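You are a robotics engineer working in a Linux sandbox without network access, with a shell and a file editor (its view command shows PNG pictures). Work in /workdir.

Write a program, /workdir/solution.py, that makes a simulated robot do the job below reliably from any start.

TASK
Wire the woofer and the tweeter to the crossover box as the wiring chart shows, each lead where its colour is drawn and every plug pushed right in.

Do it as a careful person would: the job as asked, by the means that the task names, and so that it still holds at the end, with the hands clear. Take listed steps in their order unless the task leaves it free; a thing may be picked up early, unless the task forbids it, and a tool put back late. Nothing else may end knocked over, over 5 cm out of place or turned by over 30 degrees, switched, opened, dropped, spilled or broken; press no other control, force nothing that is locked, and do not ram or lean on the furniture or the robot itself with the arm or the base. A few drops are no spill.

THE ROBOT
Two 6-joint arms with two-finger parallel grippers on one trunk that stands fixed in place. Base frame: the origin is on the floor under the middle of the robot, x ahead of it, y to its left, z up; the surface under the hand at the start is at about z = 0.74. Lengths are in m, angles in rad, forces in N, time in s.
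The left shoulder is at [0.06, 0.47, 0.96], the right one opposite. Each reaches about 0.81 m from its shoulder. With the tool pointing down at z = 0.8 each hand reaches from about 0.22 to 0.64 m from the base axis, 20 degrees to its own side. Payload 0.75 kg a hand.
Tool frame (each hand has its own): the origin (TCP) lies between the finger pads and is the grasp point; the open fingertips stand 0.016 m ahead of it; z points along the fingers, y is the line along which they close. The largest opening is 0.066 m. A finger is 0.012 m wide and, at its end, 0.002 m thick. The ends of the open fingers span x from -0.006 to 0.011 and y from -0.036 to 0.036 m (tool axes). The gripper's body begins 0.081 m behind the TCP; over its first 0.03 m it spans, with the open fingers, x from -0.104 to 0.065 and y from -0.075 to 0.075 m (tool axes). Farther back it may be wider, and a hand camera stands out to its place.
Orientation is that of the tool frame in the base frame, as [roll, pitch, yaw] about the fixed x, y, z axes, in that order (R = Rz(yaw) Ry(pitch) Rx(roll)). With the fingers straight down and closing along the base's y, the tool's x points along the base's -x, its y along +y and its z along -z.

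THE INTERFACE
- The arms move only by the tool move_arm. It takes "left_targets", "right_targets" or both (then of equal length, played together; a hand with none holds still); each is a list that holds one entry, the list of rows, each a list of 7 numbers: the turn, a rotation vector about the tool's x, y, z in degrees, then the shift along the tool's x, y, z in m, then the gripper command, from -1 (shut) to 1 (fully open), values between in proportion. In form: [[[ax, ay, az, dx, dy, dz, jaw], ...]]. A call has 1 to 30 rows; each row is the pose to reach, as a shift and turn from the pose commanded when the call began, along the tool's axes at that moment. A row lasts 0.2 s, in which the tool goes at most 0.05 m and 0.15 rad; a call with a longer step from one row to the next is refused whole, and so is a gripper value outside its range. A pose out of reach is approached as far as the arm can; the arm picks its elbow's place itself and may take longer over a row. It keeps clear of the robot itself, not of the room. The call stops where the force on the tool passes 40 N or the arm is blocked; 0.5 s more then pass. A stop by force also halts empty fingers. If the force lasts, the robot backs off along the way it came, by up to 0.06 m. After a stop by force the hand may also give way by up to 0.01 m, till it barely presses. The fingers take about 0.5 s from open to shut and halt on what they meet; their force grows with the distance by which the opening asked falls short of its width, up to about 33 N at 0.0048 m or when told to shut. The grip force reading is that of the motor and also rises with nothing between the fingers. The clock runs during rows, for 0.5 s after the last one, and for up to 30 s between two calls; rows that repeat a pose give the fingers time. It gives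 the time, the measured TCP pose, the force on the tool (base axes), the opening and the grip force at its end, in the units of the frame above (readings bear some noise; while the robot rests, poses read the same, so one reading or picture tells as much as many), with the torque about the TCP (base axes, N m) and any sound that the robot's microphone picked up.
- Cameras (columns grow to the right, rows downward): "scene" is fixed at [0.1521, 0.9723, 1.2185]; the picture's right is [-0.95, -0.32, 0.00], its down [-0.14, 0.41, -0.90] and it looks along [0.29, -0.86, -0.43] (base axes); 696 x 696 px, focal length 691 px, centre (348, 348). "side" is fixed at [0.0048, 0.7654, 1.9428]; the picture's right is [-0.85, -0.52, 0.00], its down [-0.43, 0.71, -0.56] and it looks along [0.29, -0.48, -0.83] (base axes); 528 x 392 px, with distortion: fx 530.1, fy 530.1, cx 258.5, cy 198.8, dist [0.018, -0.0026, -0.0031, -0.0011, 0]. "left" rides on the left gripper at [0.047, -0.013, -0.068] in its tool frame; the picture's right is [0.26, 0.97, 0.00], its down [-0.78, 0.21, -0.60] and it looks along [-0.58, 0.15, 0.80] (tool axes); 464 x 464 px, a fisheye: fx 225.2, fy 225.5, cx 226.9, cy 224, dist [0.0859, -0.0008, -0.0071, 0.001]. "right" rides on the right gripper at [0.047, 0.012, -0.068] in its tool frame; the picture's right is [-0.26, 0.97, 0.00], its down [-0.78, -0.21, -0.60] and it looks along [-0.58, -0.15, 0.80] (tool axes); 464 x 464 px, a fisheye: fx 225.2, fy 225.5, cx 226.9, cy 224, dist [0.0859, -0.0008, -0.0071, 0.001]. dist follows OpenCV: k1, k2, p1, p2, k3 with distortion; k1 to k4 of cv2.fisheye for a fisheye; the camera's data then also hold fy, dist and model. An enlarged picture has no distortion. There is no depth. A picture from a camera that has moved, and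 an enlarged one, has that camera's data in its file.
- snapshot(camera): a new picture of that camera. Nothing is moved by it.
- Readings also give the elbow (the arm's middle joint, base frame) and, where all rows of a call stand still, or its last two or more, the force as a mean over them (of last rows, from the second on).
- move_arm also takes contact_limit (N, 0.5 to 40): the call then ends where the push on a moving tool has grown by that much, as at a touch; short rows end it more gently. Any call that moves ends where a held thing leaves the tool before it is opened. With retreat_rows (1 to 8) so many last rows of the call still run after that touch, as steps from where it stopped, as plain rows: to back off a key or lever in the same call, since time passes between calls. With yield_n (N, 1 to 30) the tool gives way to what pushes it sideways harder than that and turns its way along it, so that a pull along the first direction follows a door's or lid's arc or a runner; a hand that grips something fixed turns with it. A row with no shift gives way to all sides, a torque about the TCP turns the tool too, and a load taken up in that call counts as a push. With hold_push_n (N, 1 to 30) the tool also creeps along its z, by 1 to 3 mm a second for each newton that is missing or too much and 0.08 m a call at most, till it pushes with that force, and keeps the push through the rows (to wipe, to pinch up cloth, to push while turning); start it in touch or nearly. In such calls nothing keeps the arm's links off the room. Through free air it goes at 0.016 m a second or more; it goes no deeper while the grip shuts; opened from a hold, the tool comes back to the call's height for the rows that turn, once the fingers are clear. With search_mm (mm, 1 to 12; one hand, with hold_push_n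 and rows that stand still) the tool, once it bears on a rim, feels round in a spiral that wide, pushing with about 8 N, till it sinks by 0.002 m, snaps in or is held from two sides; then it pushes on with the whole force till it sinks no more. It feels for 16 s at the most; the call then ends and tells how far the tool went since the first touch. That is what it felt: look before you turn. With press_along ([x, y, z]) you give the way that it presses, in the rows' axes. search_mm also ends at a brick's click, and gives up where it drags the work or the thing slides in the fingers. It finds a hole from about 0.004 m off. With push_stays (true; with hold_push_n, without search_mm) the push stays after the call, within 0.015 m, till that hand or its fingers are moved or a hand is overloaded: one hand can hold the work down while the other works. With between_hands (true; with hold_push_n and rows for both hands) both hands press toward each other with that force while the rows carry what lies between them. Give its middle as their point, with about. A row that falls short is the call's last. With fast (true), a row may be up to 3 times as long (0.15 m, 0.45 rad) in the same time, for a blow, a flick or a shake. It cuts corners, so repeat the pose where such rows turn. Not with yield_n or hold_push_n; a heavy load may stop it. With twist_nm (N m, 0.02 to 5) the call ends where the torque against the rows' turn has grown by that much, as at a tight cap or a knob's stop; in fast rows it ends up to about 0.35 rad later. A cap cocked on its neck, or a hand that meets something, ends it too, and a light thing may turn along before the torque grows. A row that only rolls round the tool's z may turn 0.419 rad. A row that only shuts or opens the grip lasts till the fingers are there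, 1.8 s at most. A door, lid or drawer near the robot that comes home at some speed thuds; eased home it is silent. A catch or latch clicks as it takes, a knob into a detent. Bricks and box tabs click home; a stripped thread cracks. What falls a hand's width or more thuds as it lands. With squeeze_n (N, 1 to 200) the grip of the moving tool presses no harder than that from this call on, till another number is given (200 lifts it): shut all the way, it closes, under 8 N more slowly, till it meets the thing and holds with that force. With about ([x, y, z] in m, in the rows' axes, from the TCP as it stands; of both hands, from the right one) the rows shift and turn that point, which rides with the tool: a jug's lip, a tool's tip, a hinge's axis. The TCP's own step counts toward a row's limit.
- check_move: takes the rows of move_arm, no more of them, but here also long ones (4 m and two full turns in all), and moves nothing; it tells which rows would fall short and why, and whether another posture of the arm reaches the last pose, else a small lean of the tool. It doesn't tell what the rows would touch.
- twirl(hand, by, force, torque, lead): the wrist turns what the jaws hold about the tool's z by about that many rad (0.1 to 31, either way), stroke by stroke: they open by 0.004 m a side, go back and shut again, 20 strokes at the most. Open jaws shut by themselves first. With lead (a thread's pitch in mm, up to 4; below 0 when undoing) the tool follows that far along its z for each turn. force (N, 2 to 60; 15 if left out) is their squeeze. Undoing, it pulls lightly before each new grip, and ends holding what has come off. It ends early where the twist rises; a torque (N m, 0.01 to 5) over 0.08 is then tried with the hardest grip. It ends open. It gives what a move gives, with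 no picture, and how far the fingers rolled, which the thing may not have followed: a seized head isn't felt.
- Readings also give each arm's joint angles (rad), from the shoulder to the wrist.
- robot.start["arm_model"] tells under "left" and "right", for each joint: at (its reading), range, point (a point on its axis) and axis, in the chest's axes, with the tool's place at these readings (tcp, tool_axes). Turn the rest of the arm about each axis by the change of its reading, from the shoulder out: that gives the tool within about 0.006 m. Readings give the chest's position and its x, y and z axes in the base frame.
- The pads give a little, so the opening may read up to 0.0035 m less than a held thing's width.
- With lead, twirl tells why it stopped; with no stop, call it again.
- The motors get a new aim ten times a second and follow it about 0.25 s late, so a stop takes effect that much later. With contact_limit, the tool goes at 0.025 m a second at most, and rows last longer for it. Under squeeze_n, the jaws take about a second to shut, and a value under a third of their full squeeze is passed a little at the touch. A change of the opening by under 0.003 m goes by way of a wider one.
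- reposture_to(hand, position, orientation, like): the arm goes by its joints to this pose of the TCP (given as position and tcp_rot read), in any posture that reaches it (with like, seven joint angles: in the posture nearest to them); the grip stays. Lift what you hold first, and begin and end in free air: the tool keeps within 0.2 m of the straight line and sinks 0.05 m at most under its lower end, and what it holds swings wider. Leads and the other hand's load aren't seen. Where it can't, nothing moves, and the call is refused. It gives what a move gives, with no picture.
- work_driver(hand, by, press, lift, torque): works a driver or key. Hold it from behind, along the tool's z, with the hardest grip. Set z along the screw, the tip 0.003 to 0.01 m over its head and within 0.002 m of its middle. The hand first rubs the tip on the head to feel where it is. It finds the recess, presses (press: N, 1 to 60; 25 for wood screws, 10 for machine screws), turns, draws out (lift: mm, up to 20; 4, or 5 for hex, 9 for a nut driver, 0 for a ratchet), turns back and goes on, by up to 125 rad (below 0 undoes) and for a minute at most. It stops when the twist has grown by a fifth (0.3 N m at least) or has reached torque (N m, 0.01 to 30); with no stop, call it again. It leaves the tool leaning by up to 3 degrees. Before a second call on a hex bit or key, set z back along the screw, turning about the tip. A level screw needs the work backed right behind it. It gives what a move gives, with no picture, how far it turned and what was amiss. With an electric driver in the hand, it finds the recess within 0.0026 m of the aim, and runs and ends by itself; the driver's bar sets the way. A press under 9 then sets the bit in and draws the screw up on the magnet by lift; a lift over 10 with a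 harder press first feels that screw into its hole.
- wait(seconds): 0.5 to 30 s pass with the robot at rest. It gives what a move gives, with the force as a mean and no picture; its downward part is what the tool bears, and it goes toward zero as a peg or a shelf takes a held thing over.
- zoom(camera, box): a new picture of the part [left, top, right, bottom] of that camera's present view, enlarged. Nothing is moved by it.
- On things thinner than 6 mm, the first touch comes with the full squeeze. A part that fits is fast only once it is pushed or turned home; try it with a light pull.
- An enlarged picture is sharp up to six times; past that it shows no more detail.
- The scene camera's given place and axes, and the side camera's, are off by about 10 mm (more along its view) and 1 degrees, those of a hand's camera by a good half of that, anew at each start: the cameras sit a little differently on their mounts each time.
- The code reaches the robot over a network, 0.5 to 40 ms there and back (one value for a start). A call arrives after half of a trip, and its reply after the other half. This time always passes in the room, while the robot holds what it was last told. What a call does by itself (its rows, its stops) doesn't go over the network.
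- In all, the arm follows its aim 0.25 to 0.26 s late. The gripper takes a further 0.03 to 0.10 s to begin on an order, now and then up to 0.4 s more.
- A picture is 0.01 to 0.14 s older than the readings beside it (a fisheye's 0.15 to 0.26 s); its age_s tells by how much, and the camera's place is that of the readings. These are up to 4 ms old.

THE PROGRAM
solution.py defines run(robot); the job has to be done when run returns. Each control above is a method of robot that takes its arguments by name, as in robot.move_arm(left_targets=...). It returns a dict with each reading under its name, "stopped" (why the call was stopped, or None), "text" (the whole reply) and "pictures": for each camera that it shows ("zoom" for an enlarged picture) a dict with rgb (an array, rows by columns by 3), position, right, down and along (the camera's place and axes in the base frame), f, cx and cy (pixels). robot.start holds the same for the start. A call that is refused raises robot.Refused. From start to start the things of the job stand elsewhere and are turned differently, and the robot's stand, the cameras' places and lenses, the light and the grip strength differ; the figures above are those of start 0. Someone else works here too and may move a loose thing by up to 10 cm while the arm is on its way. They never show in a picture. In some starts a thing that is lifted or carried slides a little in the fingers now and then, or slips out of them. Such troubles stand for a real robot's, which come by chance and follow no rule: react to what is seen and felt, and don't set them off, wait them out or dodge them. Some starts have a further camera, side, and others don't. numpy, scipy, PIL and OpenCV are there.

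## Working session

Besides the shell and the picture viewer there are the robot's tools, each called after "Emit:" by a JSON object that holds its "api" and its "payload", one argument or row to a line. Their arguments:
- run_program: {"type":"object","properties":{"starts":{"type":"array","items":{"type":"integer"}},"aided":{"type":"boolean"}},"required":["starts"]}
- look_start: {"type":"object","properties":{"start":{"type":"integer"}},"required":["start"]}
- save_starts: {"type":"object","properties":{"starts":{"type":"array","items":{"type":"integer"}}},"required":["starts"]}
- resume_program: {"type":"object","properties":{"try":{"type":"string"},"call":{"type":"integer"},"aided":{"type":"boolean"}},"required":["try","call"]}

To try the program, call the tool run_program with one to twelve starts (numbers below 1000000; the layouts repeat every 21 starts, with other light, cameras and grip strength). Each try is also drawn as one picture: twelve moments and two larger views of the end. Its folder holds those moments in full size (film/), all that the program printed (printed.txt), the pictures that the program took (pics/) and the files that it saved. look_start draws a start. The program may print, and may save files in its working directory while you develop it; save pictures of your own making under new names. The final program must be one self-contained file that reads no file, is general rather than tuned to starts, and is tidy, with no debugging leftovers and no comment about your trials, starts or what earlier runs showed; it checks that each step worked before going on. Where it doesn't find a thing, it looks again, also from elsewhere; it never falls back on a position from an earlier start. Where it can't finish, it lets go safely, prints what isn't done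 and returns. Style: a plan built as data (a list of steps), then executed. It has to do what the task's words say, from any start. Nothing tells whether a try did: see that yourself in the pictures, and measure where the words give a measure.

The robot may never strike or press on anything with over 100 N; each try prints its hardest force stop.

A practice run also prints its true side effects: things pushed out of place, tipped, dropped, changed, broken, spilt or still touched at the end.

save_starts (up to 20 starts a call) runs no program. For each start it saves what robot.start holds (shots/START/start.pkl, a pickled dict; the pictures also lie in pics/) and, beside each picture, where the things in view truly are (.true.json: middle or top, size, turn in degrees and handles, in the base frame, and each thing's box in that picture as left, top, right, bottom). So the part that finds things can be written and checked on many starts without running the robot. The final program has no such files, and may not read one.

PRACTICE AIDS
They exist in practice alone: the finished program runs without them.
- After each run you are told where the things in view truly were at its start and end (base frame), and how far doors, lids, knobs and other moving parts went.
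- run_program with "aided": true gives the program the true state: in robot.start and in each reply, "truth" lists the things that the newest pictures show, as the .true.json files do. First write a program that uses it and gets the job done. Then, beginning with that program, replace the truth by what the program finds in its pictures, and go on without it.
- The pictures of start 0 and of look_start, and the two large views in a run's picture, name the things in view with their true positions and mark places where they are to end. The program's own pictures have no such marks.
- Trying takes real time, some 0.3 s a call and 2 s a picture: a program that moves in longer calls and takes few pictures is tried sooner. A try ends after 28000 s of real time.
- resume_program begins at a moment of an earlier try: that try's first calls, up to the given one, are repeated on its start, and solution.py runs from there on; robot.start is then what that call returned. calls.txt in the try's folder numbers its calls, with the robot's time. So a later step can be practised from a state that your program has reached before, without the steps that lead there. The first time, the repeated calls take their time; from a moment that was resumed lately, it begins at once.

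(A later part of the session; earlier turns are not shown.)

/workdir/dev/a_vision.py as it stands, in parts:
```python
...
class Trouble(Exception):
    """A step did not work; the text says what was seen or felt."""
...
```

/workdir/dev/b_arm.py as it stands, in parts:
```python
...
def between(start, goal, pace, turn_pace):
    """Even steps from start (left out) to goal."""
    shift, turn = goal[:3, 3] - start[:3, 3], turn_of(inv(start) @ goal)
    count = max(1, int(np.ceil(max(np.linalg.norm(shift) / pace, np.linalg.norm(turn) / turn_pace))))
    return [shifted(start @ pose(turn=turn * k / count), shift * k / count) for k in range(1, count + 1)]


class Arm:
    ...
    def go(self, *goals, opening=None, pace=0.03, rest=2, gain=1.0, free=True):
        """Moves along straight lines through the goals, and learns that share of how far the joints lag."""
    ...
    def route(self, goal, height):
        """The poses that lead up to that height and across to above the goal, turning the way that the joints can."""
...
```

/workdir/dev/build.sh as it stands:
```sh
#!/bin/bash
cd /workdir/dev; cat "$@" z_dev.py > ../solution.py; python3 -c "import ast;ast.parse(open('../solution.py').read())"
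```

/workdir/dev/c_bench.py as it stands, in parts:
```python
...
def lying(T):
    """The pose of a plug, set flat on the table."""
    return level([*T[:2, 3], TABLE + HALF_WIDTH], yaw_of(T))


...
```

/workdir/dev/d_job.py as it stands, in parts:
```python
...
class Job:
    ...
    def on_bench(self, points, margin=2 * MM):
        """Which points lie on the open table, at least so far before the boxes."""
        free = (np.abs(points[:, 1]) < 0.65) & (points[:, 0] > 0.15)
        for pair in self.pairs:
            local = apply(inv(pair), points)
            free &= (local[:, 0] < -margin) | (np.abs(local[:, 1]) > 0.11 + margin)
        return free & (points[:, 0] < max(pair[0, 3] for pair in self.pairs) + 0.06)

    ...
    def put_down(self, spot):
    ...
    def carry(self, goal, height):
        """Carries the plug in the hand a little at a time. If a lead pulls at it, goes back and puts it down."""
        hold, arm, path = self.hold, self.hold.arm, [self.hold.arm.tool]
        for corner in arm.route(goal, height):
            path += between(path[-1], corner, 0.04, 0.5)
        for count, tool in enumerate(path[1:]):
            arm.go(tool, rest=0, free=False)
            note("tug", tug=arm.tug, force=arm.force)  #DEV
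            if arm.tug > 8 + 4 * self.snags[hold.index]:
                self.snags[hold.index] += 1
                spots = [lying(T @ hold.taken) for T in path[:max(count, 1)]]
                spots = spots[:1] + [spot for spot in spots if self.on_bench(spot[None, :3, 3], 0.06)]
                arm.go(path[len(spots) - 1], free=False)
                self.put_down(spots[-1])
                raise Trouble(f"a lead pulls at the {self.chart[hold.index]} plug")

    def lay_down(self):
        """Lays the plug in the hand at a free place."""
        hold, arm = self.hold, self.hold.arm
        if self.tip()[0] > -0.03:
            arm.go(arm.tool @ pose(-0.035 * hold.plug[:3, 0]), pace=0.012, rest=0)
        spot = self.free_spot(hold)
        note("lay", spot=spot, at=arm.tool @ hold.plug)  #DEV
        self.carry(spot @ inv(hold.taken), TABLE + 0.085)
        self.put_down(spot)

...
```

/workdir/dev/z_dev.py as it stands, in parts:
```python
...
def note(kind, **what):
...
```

```bash
cd /workdir/dev; cat a_vision.py | sed -n 1,270p
```

```text
from collections import Counter, namedtuple
from dataclasses import dataclass, replace
from functools import cache

import cv2
import numpy as np
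from scipy.optimize import least_squares
from scipy.spatial.transform import Rotation

MM = 0.001
DEG = np.pi / 180
TABLE = 0.74


class Trouble(Exception):
    """A step did not work; the text says what was seen or felt."""


# ---------------------------------------------------------------- poses


def pose(shift=(0, 0, 0), turn=(0, 0, 0)):
    """A 4x4 pose from a shift and a rotation vector."""
    T = np.eye(4)
    T[:3, :3] = cv2.Rodrigues(np.array(turn, float))[0]
    T[:3, 3] = shift
    return T


def inv(T):
    return np.linalg.inv(T)


def apply(T, points):
    return np.asarray(points) @ T[:3, :3].T + T[:3, 3]


def turn_of(T):
    return Rotation.from_matrix(T[:3, :3]).as_rotvec()


def yaw_of(T):
    return np.arctan2(T[1, 0], T[0, 0])


def level(position, yaw):
    return pose(position, (0, 0, yaw))


def apart(first, second):
    return np.linalg.norm(first[:3, 3] - second[:3, 3])


def unit(v):
    return v / (np.linalg.norm(v, axis=-1, keepdims=True) + 1e-12)


def grid(*axes):
    return np.stack(np.meshgrid(*axes, indexing="ij"), -1).reshape(-1, len(axes))


def span(reach, step):
    n = int(round(reach / step))
    return np.arange(-n, n + 1) * step


# ---------------------------------------------------------------- pictures


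class View:
    """One picture, its lens, and the camera's pose in the room."""

    def __init__(self, picture, place):
        rgb = picture["rgb"].astype(np.float32)
        lit = rgb[rgb[..., 1] >= np.percentile(rgb[..., 1], 55)] + 1
        self.rgb = rgb / np.median(lit / lit[:, 1:2], 0)
        self.place, self.maps = place, {}
        self.focal = np.array([picture["f"], picture.get("fy", picture["f"])])
        self.centre = np.array([picture["cx"], picture["cy"]])
        self.fisheye = picture["dist"] if picture.get("model") == "fisheye" else None
        self.hidden = np.zeros(self.rgb.shape[:2], np.float32)
        if self.fisheye is not None:
            rows, columns = np.indices(self.hidden.shape)
            self.hidden[np.hypot(columns - self.centre[0], rows - self.centre[1]) > 1.19 * self.focal[0]] = 1

    def pixels(self, points):
        """Pixels of points given in the camera's frame."""
        if self.fisheye is None:
            return points[..., :2] / np.maximum(points[..., 2:], 1e-4) * self.focal + self.centre
        radius = np.hypot(points[..., 0], points[..., 1]) + 1e-12
        angle = np.arctan2(radius, points[..., 2])
        bent = angle * np.polyval([*self.fisheye[::-1], 1], np.minimum(angle, 1.3) ** 2)
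        return points[..., :2] * (bent / radius)[..., None] * self.focal + self.centre

    def project(self, points):
        return self.pixels(apply(inv(self.place), points))

    def ray(self, pixel):
        """The unit direction, in the room, in which a pixel looks."""
        flat = (np.asarray(pixel, float) - self.centre) / self.focal
        if self.fisheye is not None:
            bent = angle = np.linalg.norm(flat) + 1e-9
            for _ in range(8):
                angle = bent / np.polyval([*self.fisheye[::-1], 1], angle ** 2)
            flat = flat * np.tan(min(angle, 1.5)) / bent
        return self.place[:3, :3] @ unit(np.r_[flat, 1])

    def channel(self, weights):
        if weights not in self.maps:
            self.maps[weights] = cv2.GaussianBlur(self.rgb @ np.array(weights, np.float32), (0, 0), 0.9)
        return self.maps[weights]

    def tint(self, colour):
        if colour not in self.maps:
            self.maps[colour] = tint(self.rgb, colour)
        return self.maps[colour]


def sample(image, pixels):
    """Image values at an array of pixels; NaN outside the picture."""
    flat = (pixels - 0.5).astype(np.float32).reshape(-1, 2)
    rows = np.resize(flat, (len(flat) // 1024 + 1, 1024, 2))
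    values = cv2.remap(image, rows, None, cv2.INTER_LINEAR, borderValue=(np.nan,) * 4)
    return values.reshape(-1, *image.shape[2:])[:len(flat)].reshape(pixels.shape[:-1] + image.shape[2:])


def hull_mask(view, solids, margin=0):
    """The pixels covered by convex solids, each given by its corners in the room."""
    mask = np.zeros(view.rgb.shape[:2], np.uint8)
    for corners in solids:
        between = (corners[:, None] + corners[None]).reshape(-1, 3) / 2
        pixels = np.clip(view.project(between) - 0.5, -3000, 3000)
        cv2.fillConvexPoly(mask, cv2.convexHull(np.round(pixels).astype(np.int32)), 1)
    return cv2.dilate(mask, np.ones((2 * margin + 1,) * 2, np.uint8)).astype(np.float32)


def find_edges(image, pixels, normals, reach, contrast):
    """Along each normal, the place of the steepest rise within reach, and whether there is one."""
    steps = np.arange(-reach - 1, reach + 1.01, 0.5)
    profile = sample(image, pixels[:, None] + steps[None, :, None] * normals[:, None])
    rise = np.nan_to_num(profile[:, 2:] - profile[:, :-2])
    favour = 1 - 0.4 * (steps[2:-2] / reach) ** 2
    best = np.argmax(rise[:, 1:-1] * favour, axis=1) + 1
    before, peak, after = (rise[np.arange(len(rise)), best + k] for k in (-1, 0, 1))
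    nudge = np.clip(0.5 * (before - after) / np.minimum(before - 2 * peak + after, -1e-6), -1, 1)
    found = (peak > contrast) & (peak >= 0.97 * np.maximum(before, after))
    return pixels + (steps[best + 1] + 0.5 * nudge)[:, None] * normals, found


class Fit:
    """A model's pose, refined until its outline lies on the picture's edges.

    outline(T) yields (points, pixel normals, image) for the model at pose T; the image rises
    across the edge along the normals. The pose is start @ pose(x), with spread as the prior on x.
    """

    def __init__(self, view, outline, start, spread, reaches, first=None, contrast=3.0):
        spread = np.array(spread, float)
        x = np.zeros(6) if first is None else np.array(first, float)
        to_camera = inv(view.place) @ start
        for reach in reaches:
            T = start @ pose(x[:3], x[3:])
            parts = []
            for points, normals, image in outline(T):
                pixels = view.project(apply(T, points))
                seen = sample(view.hidden, pixels) < 0.5
                edges, found = find_edges(image, pixels, normals, reach, contrast)
                parts.append((points, normals, edges, seen, found & seen))
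            points, normals, edges, seen, found = (np.concatenate(p) for p in zip(*parts))

            def misses(x):
                return np.sum((view.pixels(apply(to_camera @ pose(x[:3], x[3:]), points)) - edges) * normals, 1)

            for _ in range(4):
                miss = misses(x)
                slope = np.stack([(misses(x + step) - miss) / 1e-6 for step in np.eye(6) * 1e-6], 1)
                weight = found / (1 + (miss / (0.3 * reach)) ** 2) ** 2 / max(0.3 * reach, 0.8) ** 2
                knowledge = slope.T @ (slope * weight[:, None]) + np.diag(spread ** -2)
                x = x - np.linalg.solve(knowledge, slope.T @ (weight * miss) + x / spread ** 2)
        self.pose = start @ pose(x[:3], x[3:])
        self.change = x
        self.points, self.seen = points, seen
        self.good = found & (np.abs(misses(x)) < 0.45 * reaches[-1])
        self.share = self.good.sum() / max(seen.sum(), 1)
        self.covariance = np.linalg.inv(knowledge)


def flat_normals(view, T, points, tangents, outward):
    """Pixel normals of model edges, pointing the way that outward does."""
    at = view.project(apply(T, points))
    along = view.project(apply(T, points + 1e-4 * tangents)) - at
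    normals = unit(np.c_[along[:, 1], -along[:, 0]])
    away = view.project(apply(T, points + 1e-4 * outward)) - at
    return normals * np.sign(np.sum(normals * away, 1))[:, None]


# ---------------------------------------------------------------- the fingers

# One finger in the tool frame, y counted outward from its pad: three straight edges of its
# outline with the side on which they are free, and two convex solids that cover it.
FINGER_EDGES = MM * np.array([[[8.64, 0, 16.04], [-1.1, 0, 16.04]],
                              [[-1.1, 0, 16.04], [-17.37, 4.38, -30.7]],
                              [[13.15, 11.24, -5.7], [8.64, 2.15, 16.04]]])
FINGER_FREE = np.array([[0, -1, 0], [0, -1, 0], [0, 1, 1]])
FINGER_SOLIDS = [MM * np.array([[8.64, 0, 16], [-1.1, 0, 16], [8.64, 2.2, 16], [-1.1, 2.2, 16], [-25.5, 6.6, -54],
                                [-25.5, 24, -54], [19.5, 4.8, -36], [19.5, 23, -36]]),
                 MM * np.array([[x, y, z] for x, z in ((19, -33), (26, -38), (29, -45), (29, -53), (24, -64), (14, -80),
                                                       (-22, -80), (-25, -52))
                                for y in (0.1 * (16 - z), 23.5)])]


def both_fingers(points, opening):
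    right = points + [0, opening / 2, 0]
    return [right, right * [1, -1, 1]]


def finger_solids(tool, opening):
    return [apply(tool, s) for solid in FINGER_SOLIDS for s in both_fingers(solid, opening)]


def calibrate_mount(picture, nominal, opening):
    """The camera's true pose in the tool frame, from where the fingers show; None if they don't."""
    view = View(picture, np.eye(4))
    image = view.channel((0.34, 0.33, 0.33))
    ends = np.concatenate(both_fingers(FINGER_EDGES, opening))
    share = np.linspace(0.12, 0.88, 14)[None, :, None]
    on_tool = (ends[:, :1] * (1 - share) + ends[:, 1:] * share).reshape(-1, 3)
    points = apply(inv(nominal), on_tool)
    tangents = np.repeat(unit(ends[:, 1] - ends[:, 0]), 14, 0) @ nominal[:3, :3]
    outward = np.repeat(np.r_[FINGER_FREE, FINGER_FREE * [1, -1, 1]], 14, 0) @ nominal[:3, :3]

    def outline(T):
        return [(points, flat_normals(view, T, points, tangents, outward), image)]

    shifts = grid(span(12 * MM, MM), span(12 * MM, MM), span(21 * MM, 1.5 * MM))
    pixels = view.pixels(points[None] + shifts[:, None])
    step = outline(np.eye(4))[0][1] * view.focal[0] / 110
    score = np.nansum(np.clip(sample(image, pixels + step) - sample(image, pixels - step), -50, 50), 1)
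    fit = Fit(view, outline, np.eye(4), [6 * MM] * 3 + [0.5 * DEG] * 3, (6, 3, 2, 1.5),
              first=np.r_[shifts[np.argmax(score)], 0, 0, 0])
    return nominal @ inv(fit.pose) if fit.share > 0.7 else None


# ---------------------------------------------------------------- a pair of sockets

# The pair's frame lies on the panel midway between its sockets: x into the box, y left, z up.
SOCKET_HEIGHT = 0.039
SOCKET_SIDE = 26 * MM
DISC = 11 * MM


def pair_marks():
    """Points and outward normals on the two discs and on the + and - printed under them."""
    points, outward = [], []
    for side in (1, -1):
        for angle in np.linspace(0, 2 * np.pi, 48, endpoint=False):
            outward.append(np.array([0, np.cos(angle), np.sin(angle)]))
            points.append([0, side * SOCKET_SIDE, 0] + DISC * outward[-1])
        middle = np.array([0, side * SOCKET_SIDE, -24 * MM])
        y, z = np.eye(3)[1:]
        for along, across in ((y, z), (z, y))[:2 if side > 0 else 1]:
            for s in (1, -1):
                for t in (-4.8, -3, 3, 4.8):
                    points.append(middle + MM * (t * along + 1.3 * s * across))
                    outward.append(s * across)
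                for t in (-0.3, 0.3):
                    points.append(middle + MM * (6 * s * along + t * across))
                    outward.append(s * along)
    return np.array(points), np.array(outward)
```

```bash
cd /workdir/dev; cat a_vision.py | sed -n 270,522p; cat z_dev.py; cat tl.py; cat t16.py; cat t37.py; cat t36.py
```

```text
MARKS, MARKS_OUT = pair_marks()
ON_RED_DISC = np.arange(len(MARKS)) < 48


def pair_scores(view, poses, gap=1.3 * MM):
    """How well each pose lays the pair's marks on dark-to-light edges, from 0 to 1."""
    in_camera = inv(view.place) @ poses

    def at(points):
        return view.pixels(points @ in_camera[:, :3, :3].transpose(0, 2, 1) + in_camera[:, None, :3, 3])

    rgb = cv2.GaussianBlur(view.rgb, (0, 0), 0.7) + 8
    inner, outer = sample(rgb, at(MARKS - gap * MARKS_OUT)), sample(rgb, at(MARKS + gap * MARKS_OUT))
    edge = np.clip(np.log(outer[..., 1] / inner[..., 1]) / 0.45, -1, 1)
    red = np.log(inner[..., 0] / inner[..., 1] * outer[..., 1] / outer[..., 0]) > 0.35
    edge = np.where(red == ON_RED_DISC, edge, np.minimum(edge, 0))
    seen = sample(view.hidden, at(MARKS)) < 0.5
    return np.nansum(edge * seen, 1) / np.maximum(seen.sum(1), 0.4 * len(MARKS))


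def fit_pair(view, guess, spread, first=None):
    image = view.channel((0, 1, 0))
    tangents = np.cross(MARKS_OUT, [1, 0, 0])
    scale = view.focal[0] / np.linalg.norm(guess[:3, 3] - view.place[:3, 3])

    def outline(T):
        return [(MARKS, flat_normals(view, T, MARKS, tangents, MARKS_OUT), image)]

    reaches = [max(r * MM * scale, 1.5) for r in (2.5, 1.5, 0.8, 0.4, 0.3)]
    return Fit(view, outline, guess, spread, reaches, first)


def find_pairs(view):
    """Every pair of sockets that the picture shows, as fits."""
    rgb = cv2.GaussianBlur(view.rgb, (0, 0), 0.7) + 8
    red = (rgb[..., 0] > 1.9 * rgb[..., 1]) & (rgb[..., 0] > 1.7 * rgb[..., 2]) & (view.hidden < 0.5)
    eye, fits = view.place[:3, 3], []
    for contour in cv2.findContours(red.astype(np.uint8), cv2.RETR_EXTERNAL, cv2.CHAIN_APPROX_NONE)[0]:
        if cv2.contourArea(contour) < 25:
            continue
        middle, sizes, _ = cv2.minAreaRect(contour)
        ray = view.ray(np.add(middle, 0.5))
        width = np.linalg.norm(view.ray(np.add(middle, [0.5 + max(sizes) / 2, 0.5])) - ray) * 2
        if min(sizes) < 0.3 * max(sizes) or ray[0] < 0.2:
            continue
        poses = []
        for distance in 2 * DISC / width * np.exp(span(0.3, 0.04)):
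            spot = eye + distance * ray
            if abs(spot[2] - TABLE - SOCKET_HEIGHT) < 0.02 + 0.1 * distance:
                poses += [level(spot, yaw) @ pose(turn=(roll, 0, 0)) @ pose((0, -SOCKET_SIDE, 0))
                          for yaw in span(30 * DEG, 7.5 * DEG) for roll in span(6 * DEG, 2 * DEG)]
        if not poses:
            continue
        scores = pair_scores(view, np.array(poses))
        if scores.max() > 0.4:
            fit = fit_pair(view, poses[np.argmax(scores)], [0.03] * 3 + [6 * DEG, 6 * DEG, 15 * DEG])
            if fit.good.sum() > 0.55 * len(MARKS):
                fits.append(fit)
    return fits


# ---------------------------------------------------------------- a plug

# The plug's frame lies in the middle of its barrel: x along the pin, z up.
PIN = 18 * MM
FRONT = 15 * MM
TIP = np.array([FRONT + PIN, 0, 0])
HALF_WIDTH = 6 * MM
GOLD = (-0.5, -0.5, 1)
# Channel weights in which each colour is darker than the table.
COLOURS = {"red": (-1, 0.5, 0.5), "black": (0.34, 0.33, 0.33), "yellow": GOLD, "blue": (0.8, 0.2, -1)}


def ring(x, radius, squareness=2.0):
    angle = np.linspace(0, 2 * np.pi, 24, endpoint=False)
    c, s = np.cos(angle), np.sin(angle)
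    r = radius / (np.abs(c) ** squareness + np.abs(s) ** squareness) ** (1 / squareness)
    return MM * np.c_[np.full(24, x), r * c, r * s]


PLUG_SOLIDS = [np.r_[ring(15, 5.3, 4), ring(14.3, 6, 4), ring(-14.3, 6, 4), ring(-15, 5.3, 4)],
               np.r_[ring(-15, 3.8), ring(-25, 2.7)],
               np.r_[ring(15, 1.7), ring(31.5, 1.7), ring(33, 1.0)]]
CABLE_END = np.r_[ring(-21, 2.2), ring(-27, 3.5)]


def plug_outline(view, colour, pin=True, roll=15 * DEG):
    """The outline function of a plug: the rim of the union of its sleeve, pin and barrel, which is rolled that far."""
    images = [view.channel(COLOURS[colour])] * 2 + [view.channel(GOLD)] * pin
    solids = [apply(pose(turn=(roll, 0, 0)), solid) for solid in [*PLUG_SOLIDS, CABLE_END]]

    def outline(T):
        corners = [view.project(apply(T, solid)).astype(np.float32) for solid in solids]
        rims = [cv2.convexHull(c, returnPoints=False)[:, 0] for c in corners]
        parts = []
        for k, (solid, image) in enumerate(zip(solids, images)):
            loop = np.r_[rims[k], rims[k][0]]
            way = np.r_[0, np.cumsum(np.linalg.norm(np.diff(corners[k][loop], axis=0), axis=1))]
            marks = np.linspace(0, way[-1], (90, 36, 44)[k], endpoint=False) + 1e-3
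            side = np.searchsorted(way, marks) - 1
            share = ((marks - way[side]) / np.diff(way)[side])[:, None]
            points = solid[loop[side]] * (1 - share) + solid[loop[side + 1]] * share
            along = corners[k][loop[side + 1]] - corners[k][loop[side]]
            normals = unit(np.c_[along[:, 1], -along[:, 0]])
            pixels = view.project(apply(T, points))
            free = np.array([all(cv2.pointPolygonTest(corners[j][rims[j]], tuple(p), True) < -1.5
                                 for j in range(len(corners)) if j != k) for p in pixels])
            parts.append((points[free], normals[free], image))
        return parts

    return outline


def fit_plug(view, colour, guess, spread, first=None, pin=True):
    """The best fit of a plug, whose squarish barrel may be rolled any way."""
    scale = view.focal[0] / np.linalg.norm(guess[:3, 3] - view.place[:3, 3])
    reaches, fits = [max(r * MM * scale, 1.5) for r in (2, 1.3, 0.8, 0.6, 0.5)], []
    for roll in np.array([0, 15, -15, 30, -30, 45]) * DEG:
        fits.append(Fit(view, plug_outline(view, colour, pin, roll), guess, spread, reaches, first, contrast=1.5))
        if fits[-1].share > 0.88:
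            break
    return max(fits, key=lambda fit: fit.share)


def track_plug(view, colour, guess, shifts, turns, spread, pin=True):
    """A fit of a plug that lies near the guess, begun at the best of so many shifts and turns in its own frame."""
    scale = view.focal[0] / np.linalg.norm(guess[:3, 3] - view.place[:3, 3])
    outline, best = plug_outline(view, colour, pin), (-np.inf, None)
    for turn in turns:
        T, score = guess @ pose(turn=turn), 0
        for points, normals, image in outline(T):
            pixels = view.project(apply(T, points)[None] + (shifts @ guess[:3, :3].T)[:, None])
            step = normals * max(0.7 * MM * scale, 1.0)
            rise = np.nan_to_num(sample(image, pixels + step) - sample(image, pixels - step))
            score += np.sum(np.tanh(rise / 15) * (sample(view.hidden, pixels) < 0.5), 1)
        if score.max() > best[0]:
            best = score.max(), np.r_[shifts[np.argmax(score)], turn]
    return fit_plug(view, colour, guess, spread, best[1], pin)


def tint(rgb, colour):
    """How much each pixel looks like a colour, from 0 to 1. For black only differences count: 1 is much darker."""
    r, g, b = np.moveaxis(np.nan_to_num(rgb, nan=200) + 8, -1, 0)
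    if colour == "black":
        top = np.maximum(np.maximum(r, g), b)
        coloured = np.clip(4 - 6 * np.minimum(np.minimum(r, g), b) / top, 0, 1)
        return ((1 - coloured) * np.log(260 / top) / 0.5).astype(np.float32)
    if colour == "red":
        value = np.minimum(0.74 - np.maximum(g, b) / r, b / g - 0.65)
    elif colour == "yellow":
        value = np.minimum(0.8 - b / g, g / r - 0.66)
    else:
        value = 0.78 - r / b
    return np.clip(0.5 + 5 * value, 0, 1).astype(np.float32)


def best_plug_pose(view, colour, poses, shifts):
    """The score, up to about 1, and the pose at which a plug's outline best parts its colour from the rest."""
    scale = view.focal[0] / np.linalg.norm(poses[0][:3, 3] - view.place[:3, 3])
    body, gold = view.tint(colour), view.tint("yellow")
    outline, best = plug_outline(view, colour), (-1, None)
    fan = np.c_[grid(np.arange(0, 12, 3), span(6, 1.5)), np.zeros(36)].reshape(4, 9, 3) * MM
    for T in poses:
        score = 0
        for (points, normals, _), image, gap in zip(outline(T), (body, body, gold), (2.0, 1.8, 1.5)):
            pixels = view.project(apply(T, points)[None] + shifts[:, None])
            step = normals * max(gap * MM * scale, 1.0)
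            drop = np.clip(np.nan_to_num(sample(image, pixels - step) - sample(image, pixels + step)), -1, 1)
            score += np.sum(drop * (sample(view.hidden, pixels) < 0.5), 1) / 130
        T = pose(shifts[np.argmax(score)]) @ T
        behind, ahead = (np.nan_to_num(sample(body, view.project(apply(T, fan + [x, 0, 0])))).max(1).mean()
                         for x in (-41 * MM, 41 * MM))
        score = score.max() + 0.15 * np.clip(behind - ahead, -1, 1)
        if score > best[0]:
            best = score, T
    return best


def find_bars(image, step):
    """The (index, direction) of the barrel-sized bars that stand out in a map of the table."""
    for operation, size in ((cv2.MORPH_OPEN, 3), (cv2.MORPH_CLOSE, 5), (cv2.MORPH_OPEN, 7)):
        image = cv2.morphologyEx(image, operation, cv2.getStructuringElement(cv2.MORPH_ELLIPSE, (size, size)))
    cells = grid(span(21 * MM, step), span(21 * MM, step))
    yaws, responses = np.arange(0, 180, 15) * DEG, []
    for yaw in yaws:
        along, across = (cells @ level((0, 0, 0), yaw)[:2, :2]).T
        bars = [(np.abs(along) < 14 * MM) & (np.abs(across - side) < half)
                for side, half in ((0, 5 * MM), (14 * MM, 2.5 * MM), (-14 * MM, 2.5 * MM))]
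        core, left, right = (cv2.filter2D(image, -1, (bar / bar.sum()).reshape(2 * [int(len(cells) ** 0.5)])) for bar in bars)
        responses.append(core - np.maximum(left, right))
    best = np.max(responses, 0)
    best, bars = best * (best >= cv2.dilate(best, np.ones((9, 9), np.uint8))), []
    while best.max() > 0.3 and len(bars) < 8:
        row, column = np.unravel_index(np.argmax(best), best.shape)
        bars.append(((row, column), yaws[np.argmax([r[row, column] for r in responses])]))
        cv2.circle(best, (int(column), int(row)), int(16 * MM / step), 0, -1)
    return bars


def find_plugs(view, colours, on_bench):
    """The plugs that lie where on_bench(points) allows, as (colour, score, fit)."""
    step, height, eye = 1.5 * MM, TABLE + HALF_WIDTH, view.place[:3, 3]
    reach = span(1.5 * (eye[2] - height), step)
    spots = np.c_[grid(reach, reach) + eye[:2], np.full(len(reach) ** 2, height)].reshape(len(reach), -1, 3)
    pixels = view.project(spots)
    usable = (sample(view.hidden, pixels) < 0.5) & on_bench(spots.reshape(-1, 3)).reshape(len(reach), -1)
    if not usable.any():
        return []
    crop = np.ix_(*(np.flatnonzero(usable.any(axis)) for axis in (1, 0)))
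    spots, from_above, found = spots[crop], sample(view.rgb, pixels[crop]), []
    slides = grid(span(24 * MM, 2 * MM), span(7.5 * MM, 1.5 * MM), [0])
    for colour in colours:
        for cell, direction in find_bars(tint(from_above, colour) * usable[crop], step):
            yaws = direction + np.r_[span(22.5, 7.5), 180 + span(22.5, 7.5)] * DEG
            shifts = apply(level((0, 0, 0), direction), slides)
            score, guess = best_plug_pose(view, colour, [level(spots[cell], yaw) for yaw in yaws], shifts)
            if score > 0.45:
                spread = [5 * MM, 5 * MM, 1.5 * MM, 3 * DEG, 2 * DEG, 10 * DEG]
                fit = fit_plug(view, colour, guess, spread)
                found.append((colour, 0.6 * score + 0.4 * fit.share, fit))
    return found


# ---------------------------------------------------------------- the chart


def read_chart(view, crossover):
    """The colour drawn at each socket from left to right, or None.

    A level line across the chart just under its sockets meets eight strokes, two of each colour.
    """
    across, up = span(0.24, MM)[::-1], np.arange(0.03, 0.35, MM)
    spots = apply(crossover, np.insert(grid(up, across)[:, ::-1], 0, 0.25, axis=1))
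    pixels = view.project(spots).reshape(len(up), len(across), 2)
    rgb, clear = sample(view.rgb, pixels), sample(view.hidden, pixels) < 0.5
    tints = {colour: tint(rgb, colour) for colour in COLOURS}
    tints["black"] = 0.85 * cv2.morphologyEx(tints["black"], cv2.MORPH_TOPHAT, np.ones((15, 15), np.uint8))
    strokes = {colour: (image > 0.5) & clear for colour, image in tints.items()}
    chromatic = np.any([mask for colour, mask in strokes.items() if colour != "black"], 0)
    strokes["black"] &= cv2.dilate(chromatic.astype(np.uint8), np.ones((5, 7), np.uint8)) == 0
    votes = Counter()
    for row in range(len(up)):
        met = []
        for colour, mask in strokes.items():
            ends = np.flatnonzero(np.diff(np.r_[0, mask[row], 0])).reshape(-1, 2)
            met += [(first, colour) for first, last in ends if 2 <= last - first <= 12]
        order = tuple(colour for _, colour in sorted(met))
        if sorted(order) == sorted(2 * list(COLOURS)):
            votes[order] += 1
    ranked = votes.most_common(2) + [(None, 0)] * 2
    return ranked[0][0] if ranked[0][1] >= max(4, 3 * ranked[1][1]) else None

#DEV-BEGIN
import pickle, traceback, copy
np.set_printoptions(linewidth=200, suppress=True, precision=1)
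LOG = []
LAST = {}


def note(kind, **what):
    if "reply" in what:
        what["truth"] = what["reply"].get("truth")
        what["reply"] = {k: v for k, v in what["reply"].items() if k not in ("pictures", "truth", "arm_model")}
    if "view" in what:
        what.pop("view")
        what.update(pic=LAST["pic"], truth=LAST["truth"])
    LOG.append(dict(kind=kind, call=LAST.get("n", 0), **copy.deepcopy(what)))


class Spy:
    def __init__(self, robot):
        self.r, self.start, self.Refused = robot, robot.start, robot.Refused

    def __getattr__(self, name):
        def call(**kw):
            reply = getattr(self.r, name)(**kw)
            LAST["n"] = LAST.get("n", 0) + 1
            if reply.get("pictures"):
                pic = dict(list(reply["pictures"].values())[0])
                pic["rgb"] = cv2.imencode(".png", pic["rgb"])[1]
                LAST.update(pic=pic, truth=reply.get("truth"))
            return reply
        return call


_run = run


def run(robot):
    note("start", start={k: v for k, v in robot.start.items() if k != "pictures"}, lens={s: {k: v for k, v in robot.start["pictures"][s].items() if k != "rgb"} for s in ("left", "right")})
    try:
        _run(Spy(robot))
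    except Exception:
        print(traceback.format_exc())
    try:
        for cam in ("scene",):
            p = robot.snapshot(camera=cam)
            note("end", truth=p.get("truth"))
    except Exception:
        pass
    pickle.dump(LOG, open("log.pkl", "wb"))
#DEV-END
"""tl.py RUN [first last]: a timeline of a run"""
from tools import *
run=sys.argv[1]
if not os.path.exists('/workdir/runs/'+run): run=os.path.basename(sorted(glob.glob('/workdir/runs/'+run+'*'))[-1])
L=loadlog(run)
a=int(sys.argv[2]) if len(sys.argv)>2 else 0; b=int(sys.argv[3]) if len(sys.argv)>3 else 10**6
full=len(sys.argv)>4
t=0; steps=[]
K=np.r_[[1000]*3,[57.3]*3]
def flush():
    global steps
    if steps:
        r=[e for e in steps if e['what']=='run']; p=[e for e in steps if e['what']=='push']
        if full:
            for e in steps: print('     ',e['call'],e['what'],(e['tip']*1000).round(1),e['force'].round(1),round(e.get('owed',0)*1000,1))
        elif p: print(f"    {steps[0]['call']}-{steps[-1]['call']} run->{(r[-1]['tip']*1000).round(1) if r else ''} push n={len(p)} end {(p[-1]['tip']*1000).round(1)} F {p[-1]['force'].round(0)} minFx {min(e['force'][0] for e in p):.0f} owed {p[-1]['owed']*1000:.1f}")
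    steps=[]
for e in L:
    if e['kind']=='send': t=e['reply']['t']
    if not a<=e['call']<=b: continue
    k=e['kind']
    if k=='step' and e['what'] in('run','push'): steps.append(e); continue
    if k in('send','go','look'):
        if k=='send' and e['reply']['stopped']: flush(); print('   ',e['call'],'STOP',e['reply']['stopped'][:100])
        continue
    flush()
    if k=='step': print(e['call'],f't={t:.0f}',e['name'])
    elif k=='trouble': print('   ',e['call'],'TROUBLE',e['text'][:150])
    elif k=='hold': print('   ',e['call'],'hold',e['side'],f"cost {e['cost']:.2f} lean {e['lean']*57.3:.0f} pitch {np.arctan2(e['plug'][2,0],-e['plug'][0,0])*57.3:.0f}",*([f"skew {e['skew']*57.3:.0f} op {e['opening']*1000:.0f} at",(e['at'][:2,3]*1000).round(),round(np.arctan2(e['at'][1,0],e['at'][0,0])*57.3)] if 'skew' in e else []))
    elif k=='fit' and (full or e['what'] in('gap',) or e['share']<0.7): print('   ',e['call'],e['what'],e.get('index',''),e.get('colour',''),f"{e['share']:.2f}",(e['change']*K).round(1))
    elif k=='lay': print('   ',e['call'],'lay',(e['at'][:3,3]*1000).round(),'->',(e['spot'][:2,3]*1000).round())
    elif k=='plugs' and full: print('   ',e['call'],'plugs',[(c,round(s,2),(T[:2,3]*1000).round(),round(np.arctan2(T[1,0],T[0,0])*57.3)) for c,s,T,_ in e['found']])
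flush(); print('t',t)
"""reach and order on the layouts"""
from lay import *
from types import SimpleNamespace as S
import time, types
m=types.ModuleType('sol'); sys.modules['sol']=m
m.note=lambda *a,**k:None
for p in ('a_vision.py','b_arm.py','c_bench.py','d_job.py'): exec(compile(open('/workdir/dev/'+p).read(),p,'exec'),m.__dict__)
globals().update({k:v for k,v in m.__dict__.items() if k[:2]!='__'})
for k in range(21):
    try: pairs,loose,leads,box,T=layout(k)
    except KeyError: continue
    job=Job(S(start=pickle.load(open(f'/workdir/shots/{k}/start.pkl','rb'))))
    job.pairs=pairs; job.chart=('red','black','red','black','yellow','blue','blue','yellow')
    job.loose={c:[(1,p@pose((-.015,0,0))) for p in v] for c,v in loose.items()}
    if any(len(v)!=2 for v in loose.values()): print(k,'incomplete'); continue
    order=[s.arguments[0] for s in job.wiring_steps()]
    out=''; more=''
    for i in order:
        p=job.plug_for(i); holds=job.socket_holds(i); h=job.best_hold(p,holds)
        out+=f" {i}:{h.arm.side[0]}{np.arctan2(h.plug[2,0],-h.plug[0,0])/DEG:.0f}/{abs(h.lean)/DEG:.0f}/{h.skew/DEG:.0f}{"n" if h.opening<AJAR else ""}({h.cost:.1f}/{easiest(holds).cost:.1f})"
        if h.cost>easiest(holds).cost+1.5:
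            t=time.time(); mh=job.moving_hold(p,i); mh.arm.read=mh.arm.posture(p@inv(mh.taken))
            job.loose[job.chart[i]]=[e for e in job.loose[job.chart[i]] if e[1] is not p]
            s=job.free_spot(mh); h=job.best_hold(s,holds)
            more+=f"\n      move {i} by {mh.arm.side} ({mh.cost:.1f}) {dict(job.grips_tried)} {p[:2,3]} {yaw_of(p)/DEG:.0f} -> {s[:2,3]} {yaw_of(s)/DEG:.0f} then {h.arm.side} {h.cost:.1f}  {time.time()-t:.1f}s"
        job.loose[job.chart[i]]=[e for e in job.loose[job.chart[i]] if e[1] is not p]
        job.gaps[i]=0
    print(k,out+more)
"""forces at the ends of carrying moves"""
from tools import *
from types import SimpleNamespace as S
g=ns('a_vision.py','b_arm.py','c_bench.py','d_job.py'); globals().update(g)
R=[]
for run in sorted(glob.glob('/workdir/runs/'+sys.argv[1]+'_*')):
    name=os.path.basename(run); L=loadlog(name)
    for i,e in enumerate(L):
        if e['kind']=='send': s=e
        if e['kind']=='go':
            r=s['reply']; side=s['side']; F=np.array(r.get(side+'_mean force',r[side+'_wrist_force']))
            if 0.009<r[side+'_grip_width']<0.0145 and e['tool'][2,3]>0.80:
                T=e['tool']; o=1 if side=='left' else -1; rad=unit(T[:2,3]-[0.06,0.47*o]); tan=np.array([-rad[1],rad[0]])
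                R.append((name,e['call'],F[:2]@rad,F[:2]@tan,F[2],np.linalg.norm(T[:3,3]-e['goal'][:3,3])*1000,e['sag'][0]*1000,np.linalg.norm(F-[0,0,0])))
A=np.array([r[2:] for r in R]); print(len(A))
for j,w in enumerate(['radial','tangential','z','off','waist sag','norm']): print(w,np.percentile(A[:,j],[0,0.3,1,5,50,95,99,99.7,100]).round(1))
for r in R:
    if r[7]>11 or abs(r[3])>5 or r[4]<-6: print(r[0],r[1],np.round(r[2:],1))
"""grasps: last descent, force, and all troubles"""
from tools import *
from collections import Counter
Z=[]; T=Counter(); n=0
for run in sorted(glob.glob('/workdir/runs/'+sys.argv[1]+'_*')):
    name=os.path.basename(run); L=loadlog(name); prev=None; n+=1; k=0
    for e in L:
        if e['kind']=='hold': k=0
        if e['kind']=='fit' and e['what']=='follow': k+=1; seen=e['pose']
        if e['kind']=='go': go=e
        if e['kind']=='trouble':
            t=e['text'].split(': ',1)[1]
            for c in('red','black','yellow','blue','left','right'): t=t.replace(c+' ','')
            T[t[:60]]+=1
        if e['kind']=='send':
            s=e['side']; r=e['reply']
            if prev is not None and prev['side']==s and prev['reply'][s+'_grip_width']>0.015 and r[s+'_grip_width']<0.0145 and r[s+'_position'][2]<0.77:
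                Z.append((prev['reply'][s+'_wrist_force'][2],r[s+'_wrist_force'][2],bool(r['stopped']),(go['tool'][2,3]-go['goal'][2,3])*1000,k-1,(seen[2,3]-0.746)*1000))
            prev=e
Z=np.array(Z); print(n,'runs',len(Z),'grasps')
for j,w in enumerate(['Fz before','Fz after','stop','z miss','looks','plug z']): print(w,np.percentile(Z[:,j],[0,10,25,50,75,90,95,100]).round(1))
print(Z[Z[:,2]>0].round(1))
for t,c in T.most_common(): print(c,t)
montage([plot([(Z[:,3]+Z[:,5],Z[:,0])],(-3,6),(-5,20),'Fz vs z miss+plug z'),plot([(Z[:,3],Z[:,0])],(-3,6),(-5,20),'Fz vs z miss'),plot([(Z[:,0],Z[:,1])],(-5,20),(-10,30),'after vs before')],3,300)
```

```bash
cd /workdir/dev; python3 - <<'E'
s=open('d_job.py').read()
old=s[s.index("        for corner in arm.route(goal, height):"):s.index("    def lay_down(self):")]
new='''        for corner in arm.route(goal, height):
            if not np.allclose(corner, path[-1]):
                path += between(path[-1], corner, 0.04, 0.5)
        for count, tool in enumerate(path[1:]):
            arm.go(tool, rest=0, free=False)
            note("tug", tug=arm.tug, force=arm.force)  #DEV
            if arm.tug > 8 + 4 * self.snags[hold.index]:
                self.snags[hold.index] += 1
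                passed = [T for T in path[:count] if self.on_bench((T @ hold.taken)[None, :3, 3], 0.06)]
                slack = (path[:1] + passed)[-1]
                arm.go(slack, free=False)
                self.put_down(lying(slack @ hold.taken))
                raise Trouble(f"a lead pulls at the {self.chart[hold.index]} plug")

'''
s=s.replace(old,new)
open('d_job.py','w').write(s)
E
./build.sh a_vision.py b_arm.py c_bench.py d_job.py; grep -n "tug" tl.py; sed -i "s|    elif k=='lay':|    elif k=='tug' and (full or e['tug']>6): print('   ',e['call'],'tug',round(e['tug'],1),e['force'].round(1))\n    elif k=='lay':|" tl.py
```

```text
(no output)
```

Emit:
{"api": "run_program", "payload": {
  "starts": [104,125,146,102,123,167],
  "aided": true
}}

```text
start 104: the program ran to its end; ended at 550 s after 405 calls; force stops 0; side effects: none; picture: runs/021_start104/film.png
truly, at the start (base frame, m): red test lead middle [0.282, 0.198, 0.743]; red plug middle [0.37, 0.272, 0.746], turned -70.0 degrees; red plug middle [0.397, 0.197, 0.746], turned -70.0 degrees; black test lead middle [0.255, 0.024, 0.744]; black plug middle [0.355, 0.081, 0.746], turned -77.0 degrees; black plug middle [0.368, 0.004, 0.746], turned -84.0 degrees; yellow test lead middle [0.251, -0.078, 0.743]; yellow plug middle [0.364, -0.074, 0.746], turned -111.0 degrees; yellow plug middle [0.34, -0.154, 0.746], turned -110.0 degrees; blue test lead middle [0.28, -0.221, 0.743]; blue plug middle [0.392, -0.195, 0.746], turned -97.0 degrees; blue plug middle [0.381, -0.275, 0.746], turned -97.0 degrees; crossover box middle [0.537, -0.022, 0.782], turned -88.0 degrees; tweeter test box middle [0.528, -0.282, 0.784], turned -94.0 degrees; woofer test box middle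 [0.541, 0.237, 0.784], turned -88.0 degrees
truly, at the end (base frame, m): red test lead middle [0.354, 0.162, 0.759]; red plug middle [0.455, 0.26, 0.78], turned -88.0 degrees; red plug middle [0.448, 0.065, 0.78], turned -88.0 degrees; black test lead middle [0.359, 0.125, 0.76]; black plug middle [0.456, 0.209, 0.78], turned -88.0 degrees; black plug middle [0.45, 0.013, 0.78], turned -88.0 degrees; yellow test lead middle [0.353, -0.177, 0.768]; yellow plug middle [0.453, -0.063, 0.78], turned -87.0 degrees; yellow plug middle [0.44, -0.301, 0.78], turned -94.0 degrees; blue test lead middle [0.347, -0.178, 0.761]; blue plug middle [0.455, -0.115, 0.78], turned -88.0 degrees; blue plug middle [0.444, -0.25, 0.78], turned -94.0 degrees; thumb nut middle [0.31, -0.585, 0.747], turned -90.0 degrees; grey coil middle [0.39, -0.575, 0.749], turned -65.0 degrees; new diaphragm middle [0.335, 0.605, 0.748], turned -98.0 degrees; cream coil middle [0.485, -0.555, 0.753], turned -105.0 degrees
All eight plugs are right in.

start 125: the program ran to its end; ended at 559 s after 400 calls; force stops 0; side effects: none; picture: runs/021_start125/film.png
truly, at the start (base frame, m): red test lead middle [0.282, 0.198, 0.743]; red plug middle [0.37, 0.272, 0.746], turned -70.0 degrees; red plug middle [0.397, 0.197, 0.746], turned -70.0 degrees; black test lead middle [0.255, 0.024, 0.744]; black plug middle [0.355, 0.081, 0.746], turned -77.0 degrees; black plug middle [0.368, 0.004, 0.746], turned -84.0 degrees; yellow test lead middle [0.251, -0.078, 0.743]; yellow plug middle [0.364, -0.074, 0.746], turned -111.0 degrees; yellow plug middle [0.34, -0.154, 0.746], turned -110.0 degrees; blue test lead middle [0.28, -0.221, 0.743]; blue plug middle [0.392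, -0.195, 0.746], turned -97.0 degrees; blue plug middle [0.381, -0.275, 0.746], turned -97.0 degrees; tweeter test box middle [0.528, -0.282, 0.784], turned -94.0 degrees; crossover box middle [0.537, -0.022, 0.782], turned -88.0 degrees; woofer test box middle [0.541, 0.237, 0.784], turned -88.0 degrees
truly, at the end (base frame, m): red test lead middle [0.355, 0.159, 0.761]; red plug middle [0.455, 0.26, 0.78], turned -88.0 degrees; red plug middle [0.448, 0.065, 0.78], turned -88.0 degrees; black test lead middle [0.358, 0.127, 0.762]; black plug middle [0.456, 0.208, 0.78], turned -88.0 degrees; black plug middle [0.45, 0.013, 0.78], turned -88.0 degrees; yellow test lead middle [0.353, -0.177, 0.769]; yellow plug middle [0.453, -0.063, 0.78], turned -87.0 degrees; yellow plug middle [0.44, -0.301, 0.78], turned -94.0 degrees; blue test lead middle [0.348, -0.176, 0.761]; blue plug middle [0.455, -0.115, 0.78], turned -88.0 degrees; blue plug middle [0.444, -0.25, 0.78], turned -94.0 degrees; thumb nut middle [0.31, -0.585, 0.747], turned -90.0 degrees; grey coil middle [0.39, -0.575, 0.749], turned -65.0 degrees; new diaphragm middle [0.335, 0.605, 0.748], turned -98.0 degrees; cream coil middle [0.485, -0.555, 0.753], turned -105.0 degrees
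All eight plugs are right in.

start 146: the program ran to its end; ended at 552 s after 398 calls; force stops 0; side effects: none; picture: runs/021_start146/film.png
truly, at the start (base frame, m): red test lead middle [0.282, 0.198, 0.743]; red plug middle [0.37, 0.272, 0.746], turned -70.0 degrees; red plug middle [0.397, 0.197, 0.746], turned -70.0 degrees; black test lead middle [0.255, 0.024, 0.744]; black plug middle [0.355, 0.081, 0.746], turned -77.0 degrees; black plug middle [0.368, 0.004, 0.746], turned -84.0 degrees; yellow test lead middle [0.251, -0.078, 0.743]; yellow plug middle [0.364, -0.074, 0.746], turned -111.0 degrees; yellow plug middle [0.34, -0.154, 0.746], turned -110.0 degrees; blue test lead middle [0.28, -0.221, 0.743]; blue plug middle [0.392, -0.195, 0.746], turned -97.0 degrees; blue plug middle [0.381, -0.275, 0.746], turned -97.0 degrees; woofer test box middle [0.541, 0.237, 0.784], turned -88.0 degrees; crossover box middle [0.537, -0.022, 0.782], turned -88.0 degrees; tweeter test box middle [0.528, -0.282, 0.784], turned -94.0 degrees
truly, at the end (base frame, m): red test lead middle [0.356, 0.161, 0.759]; red plug middle [0.455, 0.26, 0.78], turned -88.0 degrees; red plug middle [0.448, 0.065, 0.78], turned -88.0 degrees; black test lead middle [0.358, 0.125, 0.76]; black plug middle [0.456, 0.208, 0.78], turned -88.0 degrees; black plug middle [0.45, 0.013, 0.78], turned -88.0 degrees; yellow test lead middle [0.353, -0.177, 0.769]; yellow plug middle [0.453, -0.063, 0.78], turned -87.0 degrees; yellow plug middle [0.44, -0.301, 0.78], turned -94.0 degrees; blue test lead middle [0.347, -0.177, 0.761]; blue plug middle [0.455, -0.115, 0.78], turned -88.0 degrees; blue plug middle [0.444, -0.25, 0.78], turned -94.0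 degrees; thumb nut middle [0.31, -0.585, 0.747], turned -90.0 degrees; grey coil middle [0.39, -0.575, 0.749], turned -65.0 degrees; new diaphragm middle [0.335, 0.605, 0.748], turned -98.0 degrees; cream coil middle [0.485, -0.555, 0.753], turned -105.0 degrees
All eight plugs are right in.

start 102: the program ran to its end; ended at 577 s after 403 calls; force stops 0; side effects: none; picture: runs/021_start102/film.png
truly, at the start (base frame, m): red test lead middle [0.272, 0.303, 0.743]; red plug middle [0.352, 0.385, 0.746], turned -65.0 degrees; red plug middle [0.386, 0.313, 0.746], turned -65.0 degrees; black test lead middle [0.314, 0.108, 0.744]; black plug middle [0.403, 0.182, 0.746], turned -70.0 degrees; black plug middle [0.427, 0.104, 0.746], turned -71.0 degrees; yellow test lead middle [0.361, 0.042, 0.743]; yellow plug middle [0.474, 0.02, 0.746], turned -121.0 degrees; yellow plug middle [0.432, -0.048, 0.746], turned -121.0 degrees; blue test lead middle [0.35, -0.216, 0.743]; blue plug middle [0.463, -0.197, 0.746], turned -101.0 degrees; blue plug middle [0.448, -0.275, 0.746], turned -101.0 degrees; tweeter test box middle [0.593, -0.159, 0.784], turned -89.0 degrees; woofer test box middle [0.581, 0.32, 0.784], turned -85.0 degrees; crossover box middle [0.6, 0.085, 0.782], turned -90.0 degrees
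truly, at the end (base frame, m): red test lead middle [0.402, 0.248, 0.761]; red plug middle [0.493, 0.338, 0.78], turned -85.0 degrees; red plug middle [0.514, 0.174, 0.78], turned -90.0 degrees; black test lead middle [0.405, 0.2, 0.759]; black plug middle [0.497, 0.286, 0.78], turned -85.0 degrees; black plug middle [0.514, 0.122, 0.78], turned -90.0 degrees; yellow test lead middle [0.42, -0.069, 0.763]; yellow plug middle [0.515, 0.046, 0.78], turned -90.0 degrees; yellow plug middle [0.51, -0.185, 0.78], turned -89.0 degrees; blue test lead middle [0.407, -0.066, 0.762]; blue plug middle [0.515, -0.006, 0.78], turned -90.0 degrees; blue plug middle [0.509, -0.133, 0.78], turned -89.0 degrees; thumb nut middle [0.36, -0.485, 0.747], turned -90.0 degrees; grey coil middle [0.44, -0.475, 0.749], turned -65.0 degrees; thumb nut middle [0.39, -0.56, 0.747], turned -90.0 degrees; thumb nut middle [0.46, -0.56, 0.747], turned -90.0 degrees
All eight plugs are right in.

start 123: the program ran to its end; ended at 565 s after 402 calls; force stops 0; side effects: none; picture: runs/021_start123/film.png
truly, at the start (base frame, m): red test lead middle [0.272, 0.303, 0.743]; red plug middle [0.352, 0.385, 0.746], turned -65.0 degrees; red plug middle [0.386, 0.313, 0.746], turned -65.0 degrees; black test lead middle [0.314, 0.108, 0.744]; black plug middle [0.403, 0.182, 0.746], turned -70.0 degrees; black plug middle [0.427, 0.104, 0.746], turned -71.0 degrees; yellow test lead middle [0.361, 0.042, 0.743]; yellow plug middle [0.474, 0.02, 0.746], turned -121.0 degrees; yellow plug middle [0.432, -0.048, 0.746], turned -121.0 degrees; blue test lead middle [0.35, -0.216, 0.743]; blue plug middle [0.463, -0.197, 0.746], turned -101.0 degrees; blue plug middle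 [0.448, -0.275, 0.746], turned -101.0 degrees; woofer test box middle [0.581, 0.32, 0.784], turned -85.0 degrees; tweeter test box middle [0.593, -0.159, 0.784], turned -89.0 degrees; crossover box middle [0.6, 0.085, 0.782], turned -90.0 degrees
truly, at the end (base frame, m): red test lead middle [0.402, 0.249, 0.762]; red plug middle [0.493, 0.338, 0.78], turned -85.0 degrees; red plug middle [0.514, 0.175, 0.78], turned -90.0 degrees; black test lead middle [0.404, 0.2, 0.759]; black plug middle [0.497, 0.286, 0.78], turned -85.0 degrees; black plug middle [0.514, 0.123, 0.78], turned -90.0 degrees; yellow test lead middle [0.42, -0.069, 0.763]; yellow plug middle [0.514, 0.047, 0.78], turned -90.0 degrees; yellow plug middle [0.508, -0.186, 0.78], turned -89.0 degrees; blue test lead middle [0.406, -0.066, 0.762]; blue plug middle [0.514, -0.005, 0.78], turned -90.0 degrees; blue plug middle [0.507, -0.134, 0.78], turned -89.0 degrees; thumb nut middle [0.36, -0.485, 0.747], turned -90.0 degrees; grey coil middle [0.44, -0.475, 0.749], turned -65.0 degrees; thumb nut middle [0.39, -0.56, 0.747], turned -90.0 degrees; thumb nut middle [0.46, -0.56, 0.747], turned -90.0 degrees
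All eight plugs are right in.

start 167: the program ran to its end; ended at 546 s after 398 calls; force stops 0; side effects: none; picture: runs/021_start167/film.png
truly, at the start (base frame, m): red test lead middle [0.282, 0.198, 0.743]; red plug middle [0.37, 0.272, 0.746], turned -70.0 degrees; red plug middle [0.397, 0.197, 0.746], turned -70.0 degrees; black test lead middle [0.255, 0.024, 0.744]; black plug middle [0.355, 0.081, 0.746], turned -77.0 degrees; black plug middle [0.368, 0.004, 0.746], turned -84.0 degrees; yellow test lead middle [0.251, -0.078, 0.743]; yellow plug middle [0.364, -0.074, 0.746], turned -111.0 degrees; yellow plug middle [0.34, -0.154, 0.746], turned -110.0 degrees; blue test lead middle [0.28, -0.221, 0.743]; blue plug middle [0.392, -0.195, 0.746], turned -97.0 degrees; blue plug middle [0.381, -0.275, 0.746], turned -97.0 degrees; tweeter test box middle [0.528, -0.282, 0.784], turned -94.0 degrees; woofer test box middle [0.541, 0.237, 0.784], turned -88.0 degrees; crossover box middle [0.537, -0.022, 0.782], turned -88.0 degrees
truly, at the end (base frame, m): red test lead middle [0.355, 0.159, 0.76]; red plug middle [0.455, 0.26, 0.78], turned -88.0 degrees; red plug middle [0.448, 0.065, 0.78], turned -88.0 degrees; black test lead middle [0.358, 0.126, 0.761]; black plug middle [0.456, 0.208, 0.78], turned -88.0 degrees; black plug middle [0.45, 0.013, 0.78], turned -88.0 degrees; yellow test lead middle [0.353, -0.178, 0.769]; yellow plug middle [0.453, -0.063, 0.78], turned -87.0 degrees; yellow plug middle [0.44, -0.301, 0.78], turned -94.0 degrees; blue test lead middle [0.348, -0.177, 0.761]; blue plug middle [0.455, -0.115, 0.78], turned -88.0 degrees; blue plug middle [0.444, -0.25, 0.78], turned -94.0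 degrees; thumb nut middle [0.31, -0.585, 0.747], turned -90.0 degrees; grey coil middle [0.39, -0.575, 0.749], turned -65.0 degrees; new diaphragm middle [0.335, 0.605, 0.748], turned -98.0 degrees; cream coil middle [0.485, -0.555, 0.753], turned -105.0 degrees
All eight plugs are right in.
```

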